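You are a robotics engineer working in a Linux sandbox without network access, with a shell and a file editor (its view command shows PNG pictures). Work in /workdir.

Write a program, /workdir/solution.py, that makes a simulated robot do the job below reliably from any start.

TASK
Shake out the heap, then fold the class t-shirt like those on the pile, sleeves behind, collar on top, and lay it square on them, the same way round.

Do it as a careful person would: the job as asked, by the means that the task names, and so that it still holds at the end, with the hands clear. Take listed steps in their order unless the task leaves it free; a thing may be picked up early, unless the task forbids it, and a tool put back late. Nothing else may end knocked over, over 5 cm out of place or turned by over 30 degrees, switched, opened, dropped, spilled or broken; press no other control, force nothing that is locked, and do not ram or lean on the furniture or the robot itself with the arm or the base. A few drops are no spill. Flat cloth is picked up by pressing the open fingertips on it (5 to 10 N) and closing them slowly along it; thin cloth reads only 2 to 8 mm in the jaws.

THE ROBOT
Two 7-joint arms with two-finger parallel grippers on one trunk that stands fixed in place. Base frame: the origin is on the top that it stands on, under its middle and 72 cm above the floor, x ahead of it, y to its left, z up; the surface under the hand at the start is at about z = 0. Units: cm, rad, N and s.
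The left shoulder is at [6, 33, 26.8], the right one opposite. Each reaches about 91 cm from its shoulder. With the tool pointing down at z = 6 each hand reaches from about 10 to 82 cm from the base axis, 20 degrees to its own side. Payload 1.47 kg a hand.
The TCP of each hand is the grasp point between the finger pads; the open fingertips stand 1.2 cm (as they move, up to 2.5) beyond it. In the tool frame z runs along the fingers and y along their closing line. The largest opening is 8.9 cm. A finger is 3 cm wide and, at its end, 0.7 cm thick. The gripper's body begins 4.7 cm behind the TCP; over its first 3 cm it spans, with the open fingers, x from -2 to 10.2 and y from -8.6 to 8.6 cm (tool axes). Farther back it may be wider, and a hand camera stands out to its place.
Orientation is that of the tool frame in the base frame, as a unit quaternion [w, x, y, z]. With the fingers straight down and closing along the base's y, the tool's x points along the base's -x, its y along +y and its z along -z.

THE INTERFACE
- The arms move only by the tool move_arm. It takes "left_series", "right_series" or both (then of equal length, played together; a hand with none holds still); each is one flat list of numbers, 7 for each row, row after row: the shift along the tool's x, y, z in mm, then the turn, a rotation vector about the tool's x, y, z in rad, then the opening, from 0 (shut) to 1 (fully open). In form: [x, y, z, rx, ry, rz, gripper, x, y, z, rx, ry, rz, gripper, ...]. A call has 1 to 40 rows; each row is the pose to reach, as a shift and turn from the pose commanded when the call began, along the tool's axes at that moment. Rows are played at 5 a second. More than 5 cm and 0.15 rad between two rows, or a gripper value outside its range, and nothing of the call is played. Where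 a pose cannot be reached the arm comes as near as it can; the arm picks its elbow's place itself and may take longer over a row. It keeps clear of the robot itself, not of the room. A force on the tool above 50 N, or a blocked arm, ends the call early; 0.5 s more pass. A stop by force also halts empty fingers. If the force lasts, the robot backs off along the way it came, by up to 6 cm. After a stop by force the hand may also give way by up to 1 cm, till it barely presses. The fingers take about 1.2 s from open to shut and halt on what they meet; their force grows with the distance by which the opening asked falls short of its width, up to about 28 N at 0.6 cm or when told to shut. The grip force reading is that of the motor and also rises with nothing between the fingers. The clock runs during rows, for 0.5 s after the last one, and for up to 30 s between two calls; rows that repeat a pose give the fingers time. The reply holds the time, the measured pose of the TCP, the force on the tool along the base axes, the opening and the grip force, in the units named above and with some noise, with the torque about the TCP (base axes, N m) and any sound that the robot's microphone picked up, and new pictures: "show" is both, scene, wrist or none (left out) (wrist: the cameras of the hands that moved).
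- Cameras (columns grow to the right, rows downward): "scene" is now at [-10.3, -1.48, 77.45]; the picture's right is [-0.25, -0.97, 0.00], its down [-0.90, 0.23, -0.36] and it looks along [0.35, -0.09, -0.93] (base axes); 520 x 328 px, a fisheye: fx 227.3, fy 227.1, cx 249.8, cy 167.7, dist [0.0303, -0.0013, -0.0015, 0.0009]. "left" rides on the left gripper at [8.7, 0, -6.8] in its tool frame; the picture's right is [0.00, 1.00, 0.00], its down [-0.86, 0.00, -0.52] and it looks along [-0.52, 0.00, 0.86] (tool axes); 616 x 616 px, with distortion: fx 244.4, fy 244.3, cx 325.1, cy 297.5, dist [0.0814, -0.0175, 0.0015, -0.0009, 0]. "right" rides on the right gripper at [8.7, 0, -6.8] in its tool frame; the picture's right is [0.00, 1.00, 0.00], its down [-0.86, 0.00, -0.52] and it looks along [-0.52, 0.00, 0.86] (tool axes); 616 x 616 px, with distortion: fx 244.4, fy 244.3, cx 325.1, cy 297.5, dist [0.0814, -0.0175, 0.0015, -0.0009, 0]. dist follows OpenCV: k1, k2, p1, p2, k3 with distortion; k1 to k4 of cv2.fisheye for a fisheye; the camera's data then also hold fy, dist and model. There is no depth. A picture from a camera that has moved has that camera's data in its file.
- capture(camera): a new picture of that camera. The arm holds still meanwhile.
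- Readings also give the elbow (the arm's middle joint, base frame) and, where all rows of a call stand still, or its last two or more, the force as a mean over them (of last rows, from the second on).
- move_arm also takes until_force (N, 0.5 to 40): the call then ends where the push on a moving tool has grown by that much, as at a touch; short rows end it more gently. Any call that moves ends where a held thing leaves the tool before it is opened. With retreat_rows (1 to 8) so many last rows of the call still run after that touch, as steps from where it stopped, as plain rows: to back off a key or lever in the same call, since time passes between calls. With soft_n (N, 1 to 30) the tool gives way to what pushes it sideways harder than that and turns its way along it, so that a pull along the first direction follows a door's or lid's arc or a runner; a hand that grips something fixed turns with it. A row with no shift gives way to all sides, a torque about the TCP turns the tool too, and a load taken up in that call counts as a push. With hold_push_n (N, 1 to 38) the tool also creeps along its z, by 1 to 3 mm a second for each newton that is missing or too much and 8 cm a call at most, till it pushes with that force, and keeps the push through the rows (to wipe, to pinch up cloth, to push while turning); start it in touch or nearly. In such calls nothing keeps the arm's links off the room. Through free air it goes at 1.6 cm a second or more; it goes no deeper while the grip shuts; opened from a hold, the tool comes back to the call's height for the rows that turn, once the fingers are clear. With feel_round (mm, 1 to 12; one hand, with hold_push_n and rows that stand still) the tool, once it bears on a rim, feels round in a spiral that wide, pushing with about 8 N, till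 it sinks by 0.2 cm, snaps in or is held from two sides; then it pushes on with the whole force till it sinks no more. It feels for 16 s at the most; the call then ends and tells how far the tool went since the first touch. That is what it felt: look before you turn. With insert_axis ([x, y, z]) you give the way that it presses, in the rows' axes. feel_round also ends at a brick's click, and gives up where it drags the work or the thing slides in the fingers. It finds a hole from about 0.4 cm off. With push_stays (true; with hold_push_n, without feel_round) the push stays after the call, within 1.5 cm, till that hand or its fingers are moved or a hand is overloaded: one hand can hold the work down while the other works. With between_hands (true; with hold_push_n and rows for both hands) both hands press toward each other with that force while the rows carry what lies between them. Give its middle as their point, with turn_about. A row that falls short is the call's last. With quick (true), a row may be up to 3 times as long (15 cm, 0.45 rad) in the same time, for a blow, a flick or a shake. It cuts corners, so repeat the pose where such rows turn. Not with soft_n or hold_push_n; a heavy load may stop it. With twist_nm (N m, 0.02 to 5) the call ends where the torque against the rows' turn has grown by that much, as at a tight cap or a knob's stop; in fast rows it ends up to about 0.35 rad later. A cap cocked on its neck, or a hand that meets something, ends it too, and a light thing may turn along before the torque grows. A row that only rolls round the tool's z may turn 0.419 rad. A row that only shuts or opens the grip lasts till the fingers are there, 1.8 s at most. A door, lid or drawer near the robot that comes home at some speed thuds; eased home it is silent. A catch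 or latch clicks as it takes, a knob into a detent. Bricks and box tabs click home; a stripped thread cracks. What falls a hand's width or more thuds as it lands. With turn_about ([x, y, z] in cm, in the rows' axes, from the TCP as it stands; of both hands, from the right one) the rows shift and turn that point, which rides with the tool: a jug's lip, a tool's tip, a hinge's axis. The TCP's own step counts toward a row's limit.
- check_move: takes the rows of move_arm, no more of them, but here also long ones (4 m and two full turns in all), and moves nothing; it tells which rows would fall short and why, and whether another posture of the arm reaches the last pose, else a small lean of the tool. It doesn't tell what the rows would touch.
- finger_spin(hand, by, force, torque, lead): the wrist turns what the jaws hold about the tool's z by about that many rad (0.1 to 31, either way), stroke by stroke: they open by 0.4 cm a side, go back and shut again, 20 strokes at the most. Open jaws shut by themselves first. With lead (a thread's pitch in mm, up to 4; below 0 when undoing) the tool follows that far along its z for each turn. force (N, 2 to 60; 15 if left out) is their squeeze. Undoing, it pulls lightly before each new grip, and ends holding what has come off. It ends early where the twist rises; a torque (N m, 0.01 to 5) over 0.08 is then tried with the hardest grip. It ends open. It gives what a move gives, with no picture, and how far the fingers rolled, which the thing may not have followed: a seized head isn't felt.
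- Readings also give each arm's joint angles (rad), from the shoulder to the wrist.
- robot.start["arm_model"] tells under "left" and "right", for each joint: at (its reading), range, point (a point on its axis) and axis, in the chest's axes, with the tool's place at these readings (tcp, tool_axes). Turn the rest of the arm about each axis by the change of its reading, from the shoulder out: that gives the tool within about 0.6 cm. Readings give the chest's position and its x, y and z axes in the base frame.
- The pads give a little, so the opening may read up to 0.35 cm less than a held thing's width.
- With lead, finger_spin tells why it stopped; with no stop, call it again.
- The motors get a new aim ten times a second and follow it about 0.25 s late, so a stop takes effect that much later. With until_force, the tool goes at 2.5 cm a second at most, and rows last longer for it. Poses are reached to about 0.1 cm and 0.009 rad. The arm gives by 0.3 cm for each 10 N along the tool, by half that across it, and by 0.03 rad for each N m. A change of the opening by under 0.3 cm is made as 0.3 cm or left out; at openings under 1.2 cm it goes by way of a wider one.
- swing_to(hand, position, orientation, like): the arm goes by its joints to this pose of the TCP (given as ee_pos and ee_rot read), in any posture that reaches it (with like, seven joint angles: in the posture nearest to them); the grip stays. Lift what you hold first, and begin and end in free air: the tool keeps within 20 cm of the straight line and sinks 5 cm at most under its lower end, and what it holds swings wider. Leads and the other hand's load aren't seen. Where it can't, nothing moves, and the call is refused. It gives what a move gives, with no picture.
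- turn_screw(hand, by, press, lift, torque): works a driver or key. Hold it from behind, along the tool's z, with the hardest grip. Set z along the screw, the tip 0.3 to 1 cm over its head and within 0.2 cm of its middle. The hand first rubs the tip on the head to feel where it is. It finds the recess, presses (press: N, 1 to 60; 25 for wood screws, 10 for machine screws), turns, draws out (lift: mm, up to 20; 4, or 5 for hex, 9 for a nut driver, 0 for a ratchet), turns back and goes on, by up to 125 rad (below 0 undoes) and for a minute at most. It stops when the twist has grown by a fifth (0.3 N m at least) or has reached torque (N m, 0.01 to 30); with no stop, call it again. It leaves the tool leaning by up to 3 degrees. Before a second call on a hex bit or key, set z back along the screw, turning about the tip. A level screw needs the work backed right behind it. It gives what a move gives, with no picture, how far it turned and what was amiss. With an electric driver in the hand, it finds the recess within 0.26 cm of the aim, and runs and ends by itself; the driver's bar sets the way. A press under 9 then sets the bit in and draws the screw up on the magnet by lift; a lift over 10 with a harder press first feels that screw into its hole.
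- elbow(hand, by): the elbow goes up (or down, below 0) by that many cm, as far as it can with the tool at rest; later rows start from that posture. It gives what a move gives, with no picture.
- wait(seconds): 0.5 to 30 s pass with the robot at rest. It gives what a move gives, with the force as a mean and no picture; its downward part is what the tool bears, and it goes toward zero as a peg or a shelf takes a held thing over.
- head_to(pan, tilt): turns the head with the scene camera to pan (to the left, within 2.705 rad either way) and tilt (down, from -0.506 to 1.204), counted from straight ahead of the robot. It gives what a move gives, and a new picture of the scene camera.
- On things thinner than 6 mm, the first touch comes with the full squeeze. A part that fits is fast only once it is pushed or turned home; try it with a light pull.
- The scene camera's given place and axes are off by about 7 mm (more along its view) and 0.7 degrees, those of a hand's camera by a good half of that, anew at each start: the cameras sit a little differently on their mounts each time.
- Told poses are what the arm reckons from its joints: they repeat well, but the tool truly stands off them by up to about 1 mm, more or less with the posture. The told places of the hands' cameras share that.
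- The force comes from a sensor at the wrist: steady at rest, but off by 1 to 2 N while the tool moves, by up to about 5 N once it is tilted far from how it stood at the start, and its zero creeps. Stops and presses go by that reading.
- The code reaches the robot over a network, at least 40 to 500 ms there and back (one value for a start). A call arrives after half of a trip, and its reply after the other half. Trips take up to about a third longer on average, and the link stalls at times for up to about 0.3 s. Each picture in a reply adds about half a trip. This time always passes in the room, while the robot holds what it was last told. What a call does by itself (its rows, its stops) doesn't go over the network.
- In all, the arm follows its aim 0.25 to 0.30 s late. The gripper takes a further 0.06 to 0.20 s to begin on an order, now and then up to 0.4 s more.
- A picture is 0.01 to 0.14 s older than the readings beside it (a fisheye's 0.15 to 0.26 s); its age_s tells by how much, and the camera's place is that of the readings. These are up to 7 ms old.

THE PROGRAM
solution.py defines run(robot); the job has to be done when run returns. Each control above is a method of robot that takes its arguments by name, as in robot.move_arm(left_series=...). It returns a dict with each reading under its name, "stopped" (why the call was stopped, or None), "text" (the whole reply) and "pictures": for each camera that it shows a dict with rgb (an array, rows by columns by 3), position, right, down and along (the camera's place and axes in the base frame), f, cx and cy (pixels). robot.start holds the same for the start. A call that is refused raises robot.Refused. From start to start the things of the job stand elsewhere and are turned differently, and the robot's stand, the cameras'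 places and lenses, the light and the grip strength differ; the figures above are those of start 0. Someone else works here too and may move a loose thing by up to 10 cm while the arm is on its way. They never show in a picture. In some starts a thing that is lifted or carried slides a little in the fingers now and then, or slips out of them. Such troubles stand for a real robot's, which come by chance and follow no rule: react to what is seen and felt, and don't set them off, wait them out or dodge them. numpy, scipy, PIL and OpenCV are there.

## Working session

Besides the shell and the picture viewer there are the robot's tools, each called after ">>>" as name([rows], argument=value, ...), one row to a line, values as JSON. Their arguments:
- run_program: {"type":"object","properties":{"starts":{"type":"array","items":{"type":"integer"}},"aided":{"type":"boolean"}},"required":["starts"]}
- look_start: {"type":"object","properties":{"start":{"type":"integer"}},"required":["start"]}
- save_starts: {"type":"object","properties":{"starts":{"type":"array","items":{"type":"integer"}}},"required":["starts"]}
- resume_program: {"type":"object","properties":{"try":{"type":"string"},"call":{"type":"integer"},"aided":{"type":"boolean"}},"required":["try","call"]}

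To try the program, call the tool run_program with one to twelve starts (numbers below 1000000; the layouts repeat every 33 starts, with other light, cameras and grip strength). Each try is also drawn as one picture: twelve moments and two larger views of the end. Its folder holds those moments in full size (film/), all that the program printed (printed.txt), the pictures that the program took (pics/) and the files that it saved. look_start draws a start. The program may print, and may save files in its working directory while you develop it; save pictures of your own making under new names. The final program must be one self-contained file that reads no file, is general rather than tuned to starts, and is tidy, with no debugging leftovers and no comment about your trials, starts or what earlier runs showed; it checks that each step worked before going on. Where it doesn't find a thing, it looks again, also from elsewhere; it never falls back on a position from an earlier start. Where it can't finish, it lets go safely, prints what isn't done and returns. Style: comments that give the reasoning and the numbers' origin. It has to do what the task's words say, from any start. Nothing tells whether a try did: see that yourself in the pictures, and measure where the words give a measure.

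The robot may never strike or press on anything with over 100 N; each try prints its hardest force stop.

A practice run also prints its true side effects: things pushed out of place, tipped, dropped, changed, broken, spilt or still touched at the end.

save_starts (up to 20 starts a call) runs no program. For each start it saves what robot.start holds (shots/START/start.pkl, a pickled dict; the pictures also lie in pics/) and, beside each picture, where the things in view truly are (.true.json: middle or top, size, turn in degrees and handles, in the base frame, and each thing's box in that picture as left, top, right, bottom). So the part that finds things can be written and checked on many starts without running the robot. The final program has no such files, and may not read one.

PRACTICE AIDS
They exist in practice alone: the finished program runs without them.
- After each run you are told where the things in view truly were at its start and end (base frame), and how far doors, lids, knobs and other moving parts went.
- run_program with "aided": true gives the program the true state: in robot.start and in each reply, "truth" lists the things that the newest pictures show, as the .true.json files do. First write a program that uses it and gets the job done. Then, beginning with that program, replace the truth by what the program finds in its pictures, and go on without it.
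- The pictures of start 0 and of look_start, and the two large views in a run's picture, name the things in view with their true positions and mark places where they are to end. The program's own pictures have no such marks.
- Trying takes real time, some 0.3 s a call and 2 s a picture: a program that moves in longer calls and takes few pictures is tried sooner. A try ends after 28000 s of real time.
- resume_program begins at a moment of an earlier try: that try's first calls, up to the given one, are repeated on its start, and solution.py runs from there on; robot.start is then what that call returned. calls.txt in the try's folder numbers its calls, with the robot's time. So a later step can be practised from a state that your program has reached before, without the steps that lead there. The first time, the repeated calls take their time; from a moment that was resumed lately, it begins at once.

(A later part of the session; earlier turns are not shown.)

```bash
cd /workdir; cat src/e_eyes.py src/f_open.py
```

```text
# ---------------------------------------------------------------- looking about

def patch(back, front, half):
    """Points over a rectangle in a frame."""
    return np.array([(a, b) for a in np.linspace(back, front, 7) for b in np.linspace(-half, half, 7)])


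class Eyes(Hands):
    def in_the_way(self, *hands):
        """The mast below the head, the arms' pedestals and these arms, with 1.5 cm for the model's error."""
        arms = [arm_balls(h, self.where(h)) + [0, 0, 0, 1.5] if h in hands else arm_balls(h, self.where(h))[ON_PEDESTAL]
                for h in HANDS]
        return np.concatenate(arms + [MAST_BALLS[MAST_BALLS[:, 2] < 58]])

    def look_round(self, turn=0.0):
        """Three pictures with the head bent down as far as it goes cover the whole table."""
        pans = (2.2, 0.0, -2.2) if self.now["head pan, tilt"][0] > 0 else (-2.2, 0.0, 2.2)
        pictures = {pan: self.call("head_to", pan=pan + turn, tilt=1.2)["pictures"]["scene"] for pan in pans}
        return [(pictures[pan], self.in_the_way(*HANDS)) for pan in (0.0, -2.2, 2.2)]

    def cloth_on_table(self, sights):
        """The points of every piece of cloth that the head's pictures show on the table, but for a known pile."""
        view = View(sights, (0, 0), height=3.0, half=84.0, cell=0.5, pile=self.room.pile)
        return [view.grid.xy[piece] for piece in view.pieces(self.room.table.inside(view.grid.xy) > -4)]

    def viewpoint(self, points, hands, level=0.0):
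        """The hand, and its pose, whose camera shows most of points; and the share that it shows."""
        points, middle, best = at_height(points, level), points.mean(0), (-np.inf, None, None, 0.0)
        shifts = np.r_[[[0, 0]], 7 * along(QUARTERS), 14 * along(QUARTERS + np.pi / 4), 21 * along(QUARTERS)]
        poses = np.array([pose(at_height(middle + shift - 3 * along(turn), z + level), turn, opening=PINCH_SPAN)
                          for shift in shifts for z in (23, 33) for turn in EIGHTHS])
        forward = along(poses[:, TURN])
        eyes = poses[:, TIP] + at_height(8.7 * forward, 6.8 + FINGER)
        rays = points - eyes[:, None]
        ahead = np.sum(rays[..., :2] * forward[:, None], -1) / -rays[..., 2]
        aside = np.sum(rays[..., :2] * left_of(forward)[:, None], -1) / -rays[..., 2]
        in_field = (ahead < 0.34) & (ahead > -0.66) & (np.abs(aside) < 0.9)  # tangents of the field above the fingers
        slant = np.hypot(ahead, aside).mean(1)
        blocks = self.in_the_way(*self.holding)
        for hand in hands:
            now, own = self.where(hand), facing(hand, poses[:, None])[:, 0]
            cost = (0.15 * slant + 0.002 * own[:, Z] + 0.01 * np.abs(own - now)[:, TURN]
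                    + 0.0005 * np.linalg.norm((own - now)[:, TIP], axis=1))
            usable = np.flatnonzero(self.margins({hand: own}).min(-1) > 1.5)
            for k in usable[np.argsort(cost[usable] - in_field[usable].mean(1))][:25]:
                share = np.mean(in_field[k] & ~behind(eyes[k], points, blocks))
                if share - cost[k] > best[0]:
                    best = (share - cost[k], hand, own[k], share)
        return best[1:]

    def photograph(self, hand, q):
        self.travel({hand: q})
        return self.picture(hand)

    def look(self, expected, level=0.5, whole=True, needed=True):
        """The shirt from above, near the expected points, as a View with its mask and points."""
        sights, wanted, middle, pile = [], expected, expected.mean(0), self.room.pile
        for _ in range(3):
            hand, q, share = self.viewpoint(wanted, [h for h in HANDS if h not in self.holding])
            if share < 0.3 and (sights or not hand):
                break
            sights.append((self.photograph(hand, q), self.in_the_way(OTHER[hand])))
            view = View(sights, middle, level, half=40.0, pile=pile)
            pieces = view.pieces(self.room.table.inside(view.grid.xy) > -8)
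            if not pieces and not needed:
                return None
            if not pieces:
                raise Setback("the shirt is not where it was expected")
            nearness = np.exp(-np.sum((view.grid.xy - middle) ** 2, -1) / 400)
            view.of(max(pieces, key=lambda piece: nearness[piece].sum()))
            # Where the cloth runs out of the picture, another one is taken.
            beyond = (ndimage.distance_transform_edt(~view.mask) < 3) & ~view.seen & (pile.outside(view.grid.xy) > 2.5)
            if not whole or view.area(beyond) < 2:
                break
            wanted = view.grid.xy[(ndimage.distance_transform_edt(~beyond) < 16) & ~view.seen][::40]
        if not sights:
            raise Setback("no hand can be brought over the shirt")
        return view

    def overhead(self, middle):
        """A hand, and its pose for a picture of a pile that stands there."""
        hand, q, _ = self.viewpoint(middle + 14 * along(np.arange(12) * np.pi / 6), HANDS, level=3.0)
        if not hand:
            raise Setback("no hand can be brought over the pile")
        return hand, q

    def height_by_sight(self, first, hand, middle):
        """A second picture, a hand's width from the first: the top lies at the height where they agree."""
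        q, spots = self.where(hand), Grid(middle, 7.0, 0.2).xy
        steps = [{hand: q + pose([at_height(9 * along(angle), 0)])} for angle in q[TURN] + QUARTERS[1::2]]
        second = self.photograph(hand, self.choose(steps, tries=0)[1][hand][0])

        def agreement(z):
            a, b = (log_colours(pic, at_height(spots, z))[0].reshape(-1, 3) for pic in (first, second))
            return np.corrcoef((a - a.mean(0)).ravel(), (b - b.mean(0)).ravel())[0, 1]

        return max(np.arange(1, 16, 0.2), key=agreement)

    def height_by_touch(self, pile):
        """Sight is up to 2 cm out, which is too much for laying cloth on the pile."""
        spot = pile.frame.place([[0, 0, pile.height + 0.5]])
        _, ways, room = self.choose([{h: facing(h, pose(spot, turn))} for h in HANDS for turn in EIGHTHS], give=AT_PINCH)
        if room < -1:
            return pile.height + 1
        self.touch_down(at_row(ways, 0))
        return self.where(*ways)[Z] if self.now["stopped"] else pile.height

    @staticmethod
    def top_view(pic, middle, height):
        """The piece of cloth nearest to a place, seen as lying at a height; None if the picture shows none."""
        view = View([(pic, ())], middle, height)
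        pieces = view.pieces()
        if not pieces:
            return None
        return view.of(min(pieces, key=lambda piece: np.linalg.norm(view.grid.xy[piece].mean(0) - middle)))

    def measure_pile(self, middle, height=None):
        """The pile near a place; None if what lies there is no square thing with a print."""
        for _ in range(3):
            hand, q = self.overhead(middle)
            pic = self.photograph(hand, q)
            level = height or self.height_by_sight(pic, hand, middle)
            view = self.top_view(pic, middle, level)
            if not view:
                return None
            centre, angle, length, width = box(view.points)
            if np.linalg.norm(centre - middle) < 5 and view.seen[ndimage.binary_dilation(view.mask, iterations=2)].all():
                if view.area(hull(view.mask)) < 0.88 * length * width or not view.shows_print():
                    return None
                # The print is on the chest, so it lies toward the fold and away from the collar.
                if (view.picture.mean(0) - centre) @ along(angle) > 0:
                    angle += np.pi
                pile = Pile(Frame(centre, wrap(angle)), length, width, level)
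                if not height:
                    # Everything in the picture scales with its distance from the camera.
                    self.room.pile, eye = pile, pic["position"]
                    height = self.height_by_touch(pile)
                    scale = (eye[2] - height) / (eye[2] - level)
                    pile = Pile(Frame(eye[:2] + scale * (centre - eye[:2]), wrap(angle)), scale * length, scale * width, height)
                return pile
            middle = view.points.mean(0)
        return None

    def survey(self):
        """Draws the arms in, then finds the table and the pile; returns the head's pictures."""
        self.go({h: way[1:] for h, way in self.rows_through(
            {h: self.route(h, self.where(h), self.parked(h), 43) for h in HANDS}).items()}, step=8, quick=True)
        self.straighten(*HANDS)
        for turn in (0.0, 0.4, -0.4):
            sights = self.look_round(turn)
            self.room = Room(Table(sights))
            # The pile is the squarest piece of cloth.
            for points in sorted(self.cloth_on_table(sights), key=lambda points: -len(points) / np.prod(box(points)[2:])):
                self.room.pile = self.measure_pile(points.mean(0))
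                if self.room.pile:
                    return sights
            self.travel({})
        raise Setback("no pile of folded shirts is to be seen")


# ---------------------------------------------------------------- opening the shirt out

# Tracks as (ahead, height) in a frame: what hangs is laid down behind hands that sink as fast as they advance.
DRAW = np.array([(-2.0, 47.0), (30.0, 12.0)])  # 50 cm: from a sleeve's tip to the far corner of the hem
DROP = np.array([(-2.0, 39.0), (32.0, 2.0)])  # a shirt taken just anywhere hangs 25 to 45 cm
# From the sleeves' tips it hangs 31 cm. Its hem is first dragged by 3 cm, so that it does not roll under.
SPREAD = np.array([(-10.0, 40.0), (-3.0, 31.0), (8.0, 23.0), (29.0, 1.8)])
SPAN, HEM = 41.0, 27.0  # between pinches at the sleeves' tips, and at the hem's corners
INSET = 1.6  # a pinch lies this far inside the cloth's edge
ON_CLOTH = 0.1  # the height of one layer
IN_OR_OUT = [(a, b) for a in (0, np.pi) for b in (0, np.pi)]
ANY_WAY = [(a, b) for a in QUARTERS for b in QUARTERS]


def beside(track, aside=0.0, turn=0.0):
    """A track as a local way."""
    return pose([(ahead, aside, z) for ahead, z in track], turn)


def abreast(track, half, side, turns):
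    """Local ways of both hands, the left one on the given side; turns count from facing each other."""
    return {h: beside(track, s * side * half, turn - s * side * np.pi / 2) for (h, s), turn in zip(SIDES.items(), turns)}


def swing(start, goal):
    """Ways of two hands with cloth between them: they rise first, and their distance changes evenly."""
    shares, risen = np.array([0, 0.25, 0.5, 0.75, 1]), [0.5, 0.8, 1, 1, 1]
    spans = [(poses["left"] - poses["right"])[:2] for poses in (start, goal)]
    angles = heading(spans[0]) + shares * wrap(heading(spans[1]) - heading(spans[0]))
    halves = np.interp(shares, [0, 1], np.linalg.norm(spans, axis=1))[:, None] / 2 * along(angles)
    ways = {h: resampled([start[h], goal[h]], shares) for h in HANDS}
    middles = (ways["left"] + ways["right"])[:, :2] / 2
    return {h: changed(ways[h], tip=at_height(middles + s * halves, np.interp(risen, [0, 1], [start[h][Z], goal[h][Z]])))
            for h, s in SIDES.items()}


def usable(plans):
    """Of {side: (margin, frame)}, the frames with the best first; leaning hands win back up to 3.5 cm of margin."""
    sides = sorted(plans, key=lambda side: -plans[side][0])
    return {side: plans[side][1] for side in sides if side == sides[0] or plans[side][0] > -3.5}


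class Opener(Eyes):
    def __init__(self, robot):
        super().__init__(robot)
        self.zone, self.drawing, self.spreading = None, {}, {}
        self.fresh_starts = 0

    def find_zone(self):
        """The middle of the widest free part of the table that both hands can work on."""
        grid = Grid((0, 0), 70, 2.0)
        free = self.room.for_laying(grid.xy) > 0
        for hand in HANDS:
            q = pose(at_height(grid.xy, 7), bearing(hand, grid.xy))
            free &= self.room.for_arms({hand: q}).min(-1) > -5
        return grid.xy[np.unravel_index(np.argmax(ndimage.distance_transform_edt(free)), free.shape)]

    def hanging_at(self, ahead):
        """A cost for frames: the lack of room for a shirt that hangs across them there."""
        line = [(ahead, aside) for aside in np.linspace(-16, 16, 7)]
        return lambda frames: np.maximum(1 - self.room.for_hanging(frames.place(line)).min(-1), 0)

    def place_for(self, cloth, stages, cost, pinched=()):
        """The frame in the zone where cloth, given by local points, and the stages of the hands have most room.

        Cloth may hang a little over the table's edge, but not at the points that are to be pinched.
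        """
        def fit(frames):
            firm = self.room.table.inside(frames.place(np.reshape(pinched, (-1, 2)))).min(-1, initial=99.0)
            return np.minimum(self.room.for_laying(frames.place(cloth)).min(-1) + 1, firm - 3)

        return self.room.best_frame(fit, cloth.mean(0), stages, self.zone, 20, cost)

    def plan_opening(self, hem_sides):
        """Places for spreading, by the side that the left hand is on; it has to get at the hem on one of hem_sides."""
        plans = {}
        for side in (1, -1):
            at_hem = side if side in hem_sides else -side
            stages = [[abreast(SPREAD, SPAN / 2, side, turns) for turns in IN_OR_OUT],
                      [abreast([(INSET, ON_CLOTH)], HEM / 2, at_hem, turns) for turns in IN_OR_OUT]]
            frame, margin = self.place_for(np.r_[patch(-3, 15, 15), patch(15, 31, 22)], stages, self.hanging_at(-8),
                                           [(a, s * b) for a, b in ((1, HEM / 2), (28, SPAN / 2)) for s in (1, -1)])
            plans[side] = (margin - (at_hem != side), frame)
        self.spreading = usable(plans)
        side, frame = next(iter(self.spreading.items()))
        for hand, s in SIDES.items():
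            # Best drawn toward the side where the hand will be when the shirt is spread.
            toward = frame.angle + s * side * np.pi / 2
            stages = [[{hand: beside(finer(DRAW, 2), turn=turn)} for turn in QUARTERS],
                      [{hand: beside(DRAW[1:], turn=turn), OTHER[hand]: beside([(-6, ON_CLOTH), (1, ON_CLOTH)], turn=other)}
                       for turn in QUARTERS[::2] for other in QUARTERS[1::2]]]
            self.drawing[hand] = self.place_for(patch(-9, 32, 8), stages, lambda frames: np.abs(wrap(frames.angle - toward)))[0]

    def grips(self, hand, tip, outward, inset=INSET):
        """One-pose ways that pinch a corner, each with a cost: the jaws take it best closing along the way out."""
        place = self.room.table.onto(tip - inset * outward)
        moved, place = np.linalg.norm(tip - place) - inset, at_height([place], ON_CLOTH)
        return [(facing(hand, pose(place, heading(outward) + turn)), 1.2 * np.cos(turn) ** 2 + 0.5 * moved) for turn in EIGHTHS]

    def take_corner(self, corners, inward, inset=INSET, span=PINCH_SPAN):
        """Pinches one of the corners, the first if there is room, with a free hand; returns that hand."""
        options, costs = zip(*[({hand: way}, cost + 1.5 * rank) for hand in HANDS if hand not in self.holding
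                               for rank, place in enumerate(corners) for way, cost in self.grips(hand, *place, inset)])
        _, ways, room = self.choose(options, costs, AT_PINCH)
        if room < -1:
            raise Setback("no hand has room at the shirt's corner")
        self.pinch(at_row(ways, 0), span, inward)
        return next(iter(ways))

    def draw_out(self, hand, track):
        """Shakes the hanging shirt and lays it out lengthwise, so that what hung lowest lies farthest back."""
        frame, track = self.drawing[hand], np.vstack([(track[0, 0], DRAW[0, 1] + 2), finer(track, 4)])
        options = [frame.ways({hand: beside(track, turn=turn)}) for turn in EIGHTHS]
        # With its camera away from the far end, the hand leaves most room for the other one.
        way = self.choose(options, 0.5 * (1 - np.cos(EIGHTHS)))[1][hand]
        self.travel({hand: way[0]}, height=DRAW[0, 1] + 6)
        self.shake(along(frame.angle))
        self.move({hand: way[1:]})

    def take_diagonal(self, view):
        """What hangs lowest is a true corner; hung by that, the lowest is the corner diagonally across."""
        angle = box(view.points)[1]
        ends = [corner(view.points, along(angle + turn)) for turn in QUARTERS[[0, 2, 1, 3]]]
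        first, self.fresh_starts = self.fresh_starts % 4, self.fresh_starts + 1  # another end each time
        hand = self.take_corner(ends[first:] + ends[:first], view.points.mean(0), inset=2.5, span=4.0)
        self.draw_out(hand, DROP)
        for _ in range(3):
            frame, held = self.drawing[hand], self.where(hand)
            if held[Z] > DROP[1, 1] + 2:
                self.move({hand: changed(held, tip=frame.place([DROP[1, 0], 0, DROP[1, 1]]))})
            self.let_go(hand)
            view = self.look(frame.place(patch(0, 34, 10)))
            hand = self.take_corner([farthest(view.points, frame.place([60, 0]))], view.points.mean(0))
            self.draw_out(hand, DRAW)
            frame = self.drawing[hand]
            view = self.look(frame.place(patch(-12, 14, 9)), whole=False, needed=False)
            if view and frame.local(view.points)[:, 0].min() < 3:
                points = view.points[frame.local(view.points)[:, 0] < 15]
                self.take_corner([farthest(points, frame.place([40, 0]))], points.mean(0))
                return
        raise Setback("the shirt does not hang out to its full length")

    def spreading_ways(self, now, side):
        """From the hands' poses now to the shirt stretched and laid down; and the room on those ways."""
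        frame, line = self.spreading[side], (now["left"] - now["right"])[:2]
        options = []
        for turns in ANY_WAY:
            wide = frame.ways(abreast(finer(SPREAD, 2), SPAN / 2, side, turns))
            slack = {h: changed(wide[h][0], tip=frame.place(way[0, TIP]))
                     for h, way in abreast(SPREAD[:1], min(np.linalg.norm(line), SPAN - 7) / 2, side, turns).items()}
            options.append(joined(swing(now, slack), wide))
        # A hand that turns otherwise than the line between the hands twists its corner.
        swung = wrap(frame.angle + side * np.pi / 2 - heading(line))
        return self.choose(options, [0.3 * sum(abs(ways[h][-1, TURN] - now[h][TURN] - swung) for h in HANDS) for ways in options])[1:]

    def spread(self, sides):
        """Stretches the shirt between the hands, shakes it and lays it down, on the first of sides that has room.

        Returns the view of it, the frame that it was laid in, and where the hands let go.
        """
        for side in sides:
            ways, room = self.spreading_ways({h: self.where(h) for h in HANDS}, side)
            if room > -2:
                frame = self.spreading[side]
                self.lay_down(ways, frame)
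                return self.look(frame.place(patch(-4, 31, 21))), frame, [way[-1, :2] for way in ways.values()]
        raise Setback("there is no room to lift the shirt with both hands")

    def lay_down(self, ways, frame):
        """Plays ways that begin with a swing and go on along a track, stretching and shaking the shirt between."""
        self.move(at_row(ways, slice(5)))
        ways = self.stretch(at_row(ways, slice(5, None)))
        self.shake(along(frame.angle))
        self.move(at_row(ways, slice(1, None)))
        self.let_go(*HANDS)

    def take_sleeves(self, view, tips):
        """Pinches the sleeves' tips; returns the side on which to spread the shirt print up, None without room."""
        middle, plans = view.points.mean(0), []
        for pair in (tips, tips[::-1]):
            options, costs = zip(*[({"left": left, "right": right}, left_cost + right_cost)
                                   for left, left_cost in self.grips("left", *pair[0])
                                   for right, right_cost in self.grips("right", *pair[1])])
            _, ways, room = self.choose(options, costs, AT_PINCH)
            grips = at_row(ways, 0)
            # The shirt comes to lie as it lies now if the left hand stays on the same side of it.
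            taken = np.sign(left_of((pair[0][0] + pair[1][0]) / 2 - middle) @ (pair[0][0] - pair[1][0]))
            for side in self.spreading if room > -1 else ():
                way_room = self.spreading_ways(grips, side)[1]
                if way_room > -1.8:
                    print_up = (side == taken) == view.shows_print(4)
                    plans.append((min(room, way_room, 1) - 1.5 * crossed(ways) + 5 * print_up, side, grips))
        if not plans:
            return None
        _, side, grips = max(plans, key=lambda plan: plan[0])
        self.pinch(grips, inward=middle)
        return side

    @staticmethod
    def tips_after_diagonal(view, frame, held):
        """The sleeves' tips of a shirt that was spread by a sleeve and the far corner of its hem.

        It trails its other sleeve, which lies nearer to the hem's corner: so they are that tip and the far end.
        """
        tip = corner(view.points, -along(frame.angle))
        far_end = max(held, key=lambda place: np.linalg.norm(place - tip[0]))
        near = view.points[np.linalg.norm(view.points - far_end, axis=1) < 6]
        return [farthest(near, view.points.mean(0)), tip] if len(near) else None

    @staticmethod
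    def find_hem(view):
        """A straight edge of the hem's length with square corners, as a frame toward the collar and that length."""
        points, found = view.points, []
        if view.area(view.mask) < HEM ** 2:
            return None
        for angle in np.arange(24) * np.pi / 12:
            corners = [corner(points, along(angle + s * 0.75 * np.pi))[0] for s in (1, -1)]
            edge = Frame(np.mean(corners, 0), heading(corners[0] - corners[1]) - np.pi / 2)
            local, length = edge.local(points), np.linalg.norm(corners[0] - corners[1])
            if not HEM - 3 < length < HEM + 7 or local[:, 0].max() < 16:
                continue
            outline = [local[np.abs(local[:, 1] - b) < 1, 0].min(initial=9) for b in np.linspace(-0.42, 0.42, 9) * length]
            sides = [(s * local[np.abs(local[:, 0] - a) < 1, 1]).max(initial=0) - length / 2 for a in (3, 6, 9) for s in (1, -1)]
            if np.abs(outline).max() < 3 and np.abs(sides).max() < 4.5:
                found.append((np.abs(outline).mean() + np.abs(sides).mean() + 0.2 * abs(length - HEM - 3.5), edge, length))
        return min(found, key=lambda hem: hem[0])[1:] if found else None
```

```bash
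cd /workdir; cat src/g_lay.py src/h_fold.py
```

```text
# ---------------------------------------------------------------- laying it flat

# Tracks for the hem, by the side that the left hand is on. The first pose is for shaking; then the collar
# is brought to the table, which it meets at the frame's origin, and the shirt is laid down over 39 cm.
# Where the hands come toward the robot, the shirt is drawn up over the table's edge.
LAYS = {1: np.array([(6, 44.3), (-2, 43.3), (1, 39.3), (19, 21.3), (39, 0.5)]),
        -1: np.array([(18, 44.3), (6, 41.3), (-4, 30.3), (-4, 26.3), (8, 19.3), (39, 0.5)])}
HALF_SHIRT = np.array([(2, 4), (4, 14), (6, 17.5), (8, 21), (15, 19), (15, 15), (21, 15), (27, 15), (33, 15), (39, 15), (39, 5)])
SLEEVE = 15.0  # from the line of a side's fold to the sleeve's tip
SHIRT = np.r_[HALF_SHIRT, HALF_SHIRT * [1, -1], patch(5, 37, 9)]  # its points as it is laid


def squared(points, frame, first=0.15, last=0.85):
    """The frame set on the cloth's rear edge and along its middle line; and the cloth's length and width.

    The middle line is taken between these shares of its length.
    """
    local = frame.local(points)
    stations = local[:, 0].min() + np.ptp(local[:, 0]) * np.linspace(first, last, 9)
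    right, left = edges(local, stations)
    slope, offset = np.polyfit(stations, (left + right) / 2, 1)
    frame, width = Frame(frame.place([0, offset]), frame.angle + np.arctan(slope)), np.median(left - right)
    back, front = edges(frame.local(points)[:, ::-1], np.linspace(-0.4, 0.4, 9) * width)
    return Frame(frame.place([np.nanmedian(back), 0]), frame.angle), np.nanmax(front) - np.nanmedian(back), width


def tuck(start, inward, high, beyond=0.0):
    """A local way that folds cloth under along the ridge in the pinch.

    The hand rises at 45 degrees over the part that stays, till the rest hangs free. It comes back the same way,
    so the rest is laid down first. At the end the fingers lean, so that the ridge falls outward when let go.
    """
    heights = high * np.array([0, 0.25, 0.5, 0.75, 1, 0.8, 0.6, 0.4, 0.25, 0.12, 0])
    return_share = np.clip(np.arange(-4, 7) / 6, 0, 1)
    xy = start + np.outer(heights - beyond * return_share, inward)
    z = np.maximum(heights + 0.3 * return_share, np.r_[ON_CLOTH, [0.9] * 10])
    return pose(at_height(xy, z), heading(inward) + np.pi / 2, np.outer(0.3 * np.minimum(1.5 * return_share, 1), inward))


def either_way(first, second, apart=False):
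    """The options of giving two local ways to the hands; if they work close together, with the cameras outward."""
    turns = [[np.pi * (along(way[0, TURN]) @ (other - way)[0, :2] > 0)] if apart else [0, np.pi]
             for way, other in ((first, second), (second, first))]
    return [dict(zip(hands, (first + pose(turn=a), second + pose(turn=b))))
            for hands in (HANDS, HANDS[::-1]) for a in turns[0] for b in turns[1]]


class Layer(Opener):
    def __init__(self, robot):
        super().__init__(robot)
        self.laying = {}

    def plan_laying(self):
        """Places for the shirt to lie flat and be folded, by the side that the left hand is on as it is laid."""
        half, plans = self.room.pile.width / 2, {}
        # The folds as they will lie in the frame of a lay, by the lowest and the highest pose of the hands.
        folds = [either_way(*(tuck((a, s * half), (0, -s), SLEEVE)[[0, 4]] for a in (3.5, 38))) for s in (1, -1)]
        folds.append(either_way(*(tuck((22, s * (half - 2.3)), (-1, 0), 19)[[0, 4]] for s in (1, -1)), apart=True))
        pinched = [(a, s * b) for a, b in ((4.5, half), (39, HEM / 2)) for s in (1, -1)]
        for side, track in LAYS.items():
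            def cost(frames):
                over_table = self.room.table.inside(frames.place([(-3, b) for b in np.linspace(-11, 11, 5)])).max(-1) + 0.5
                return self.hanging_at(-3)(frames) + (side < 0) * np.maximum(over_table, 0)

            stages = [[abreast(track, HEM / 2, side, turns) for turns in IN_OR_OUT]]
            plans[side] = self.place_for(SHIRT, stages + folds, cost, pinched)[::-1]
        self.laying = usable(plans)

    def lay_by_hem(self, edge, length):
        """Lifts the shirt by the corners of its hem, shakes it and lays it down; returns the frame, None without room.

        The same face stays up: turned over, the hem would lie doubled where the fingers held it.
        """
        half, options, frames = length / 2 - 1.9, [], []
        corners = edge.local(self.room.table.onto(edge.place([(INSET, half), (INSET, -half)])))
        for side, frame in self.laying.items():
            for turns in IN_OR_OUT:
                start = abreast([(corners[:, 0].max(), ON_CLOTH)], half, -side, turns)
                start = edge.ways({h: changed(way, tip=[way[0, 0], np.clip(way[0, 1], *corners[::-1, 1]), ON_CLOTH])
                                   for h, way in start.items()})
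                slack = frame.ways(abreast(LAYS[side][:1], min(np.ptp(corners[:, 1]), HEM) / 2 - 0.5, side, turns))
                lay = joined(slack, frame.ways(abreast(finer(LAYS[side], 2), HEM / 2, side, turns)))
                for h in HANDS:
                    lay[h] = changed(lay[h], turn=start[h][0, TURN] + wrap(lay[h][0, TURN] - start[h][0, TURN]))
                ways = joined(start, swing(at_row(start, 0), at_row(lay, 0)), at_row(lay, slice(1, None)))
                options.append({h: facing(h, way) for h, way in ways.items()})
                frames.append(frame)
        longest = max(len(option["left"]) for option in options)
        options = [{h: resampled(way, np.arange(longest)) for h, way in option.items()} for option in options]
        k, ways, room = self.choose(options, give=from_pinch(longest))
        if room < -2.5:
            return None
        self.pinch(at_row(ways, 0), inward=edge.place([15, 0]))
        self.lay_down(at_row(ways, slice(1, None)), frames[k])
        return frames[k]

    def lies_flat(self, view, laid):
        """The shirt's frame on its hem and its width, if it lies as it was laid, smooth and with the print up."""
        hem = self.find_hem(view)
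        if not hem or abs(wrap(hem[0].angle - laid.angle - np.pi)) > 0.4 or not view.shows_print():
            return None
        frame, length, width = squared(view.points, hem[0], 0.08, 0.5)
        right, left = edges(frame.local(view.points), np.linspace(0.05, 0.85, 17) * length)
        outer = np.array([left, -right]) - width / 2
        # A T-shirt is about 1.35 times as long as its body is wide. A doubled sleeve does no harm:
        # it falls open when it hangs.
        whole = 1.22 < length / width < 1.48 and np.abs(outer[:, :10]).max() < 2.5 and outer[:, 10:].min() > -4
        if whole and abs(width - HEM - 3.5) < 2.5 and abs(frame.local(view.picture)[:, 1].mean()) < 2.5:
            return frame, width
        return None

    def lay_flat(self, view):
        """From any heap to the shirt lying flat with its print up; returns the view, and what lies_flat gives.

        Spread by its sleeves, the shirt has a straight hem; laid by that, it lies flat.
        """
        tips, covered = None, 0.0
        for _ in range(8):
            hem = self.find_hem(view)
            laid = hem and self.lay_by_hem(*hem)
            if laid:
                view = self.look(laid.place(SHIRT))
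                flat = self.lies_flat(view, laid)
                if flat:
                    return view, *flat
                # The sleeves' tips lie farthest out at 65 degrees from the way to the collar.
                tips = [corner(view.points, -along(laid.angle + turn)) for turn in (1.13, -1.13)]
            side = tips and self.take_sleeves(view, tips)
            if not side:
                self.take_diagonal(view)
                covered = 0.0
            view, frame, held = self.spread([side] if side else self.spreading)
            # As long as each spreading opens it further, there is no need to begin anew.
            tips = self.tips_after_diagonal(view, frame, held) if view.area(view.mask) > 1.08 * covered else None
            covered = view.area(view.mask)
        raise Setback("the shirt does not come to lie flat")


# ---------------------------------------------------------------- folding

# Soft cloth that is turned over by its edge stays doubled where the fingers held it. So each fold is pinched
# along its own line instead, and what lies beyond is tucked under.
SIDE_SPAN = 3.5
DEEP_SPAN = 6.0  # so wide a pinch raises a ridge that takes in the layers below
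STYLE = dict(taut=1.2)


def straight(stations, places):
    """How far places lie at most from a straight line over stations."""
    return np.abs(places - np.polyval(np.polyfit(stations, places, 1), stations)).max() if np.isfinite(places).all() else np.inf


class Folder(Layer):
    def tuck_under(self, frame, options, span, taut=0.0):
        """Pinches with both hands and plays the option, of local tucks, that has most room.

        Each hand draws the ridge out by up to taut cm: a slack one sags, and the fold comes out hollow.
        """
        _, ways, room = self.choose([frame.ways(option) for option in options], give=from_pinch(11), enough=1.5, tries=8)
        if room < -2:
            raise Setback("the hands have no room to fold the shirt")
        self.pinch(at_row(ways, 0), span, lifted=at_row(ways, 1))
        outward = pose(taut * unit((ways["left"] - ways["right"])[0, TIP]))
        ways = {h: ways[h][1:] + s * outward for h, s in SIDES.items()}
        if taut:
            ways = self.stretch(ways)
        self.move(at_row(ways, slice(1, 4)), step=3)
        self.move(at_row(ways, slice(4, None)), step=2)
        self.let_go(*HANDS, span=span)

    def fold_side(self, view, frame, side, at_hem, at_collar):
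        """Tucks one side under with its sleeve; returns the view of the shirt.

        The pinches lie at_hem from the other side's edge, and at_collar from the middle of the collar.
        """
        for _ in range(2):
            local = frame.local(view.points) * [1, side]
            back, top = np.percentile(local[:, 0], [1, 100])
            collar = np.mean(edges(local, top - np.array([1.5, 2.2, 2.9])))
            lines = np.array([np.mean(edges(local, back + np.array([3, 5, 7]))[0]) + at_hem, collar + at_collar])
            # The fingers, 3 cm wide, stand just inside the hem, and inside the shoulder's slope.
            ends = edges(local[:, ::-1], lines + [0, SIDE_SPAN / 2])
            starts = np.array([(ends[0, 0] + 2, side * lines[0]), (ends[1, 1] - 1.7, side * lines[1])])
            if not np.isfinite(starts).all():
                break
            starts = frame.local(self.room.table.onto(frame.place(starts)))
            self.tuck_under(frame, either_way(*(tuck(start, (0, -side), SLEEVE) for start in starts)), SIDE_SPAN, STYLE["taut"])
            view = self.look(frame.place(patch(back, top, 16)), level=0.8)
            stations = np.linspace(back + 3, top - 6, 12)
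            other, folded = edges(frame.local(view.points) * [1, side], stations)
            if straight(stations, folded) < 1.2 and abs(np.mean((folded - other)[:4]) - at_hem) < 2 and view.shows_print():
                return view
        raise Setback("a side of the shirt does not stay folded under")

    def fold_in_half(self, view, frame):
        """Tucks the lower half under the chest; returns where the packet should lie, heading toward its fold."""
        frame, length, _ = squared(view.points, frame)
        # The bend takes some of the length, and the pile's rounded edges are seen about 0.5 cm short.
        fold = length - self.room.pile.length - 1.7
        right, left = np.mean(edges(frame.local(view.points), fold + np.array([-1, 0, 1])), 1)
        # A doubled hem falls open by up to 2.5 cm; at the end the packet is drawn straight by 1 cm.
        ways = [tuck((fold, b), (1, 0), max(fold, 18.5), 1.0) for b in (left - 2.2, right + 2.2)]
        self.tuck_under(frame, either_way(*ways, apart=True), DEEP_SPAN)
        return Frame(frame.place([(length + fold) / 2 - 3, 0]), frame.angle + np.pi)

    def fold(self, view, frame, width):
        # The flaps sag outward by some 2 cm while the halves hang, most at the sleeves, so the strip is made
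        # narrower than the pile. The second tuck draws the first fold out by 0.8 cm and ends 0.6 cm inside its pinch.
        half = self.room.pile.width / 2 - 0.4
        view = self.fold_side(view, frame, 1, width / 2 + half, half - 0.9)
        view = self.fold_side(view, frame, -1, 2 * half + 1.0, half + 0.2)
        return self.fold_in_half(view, frame)
```

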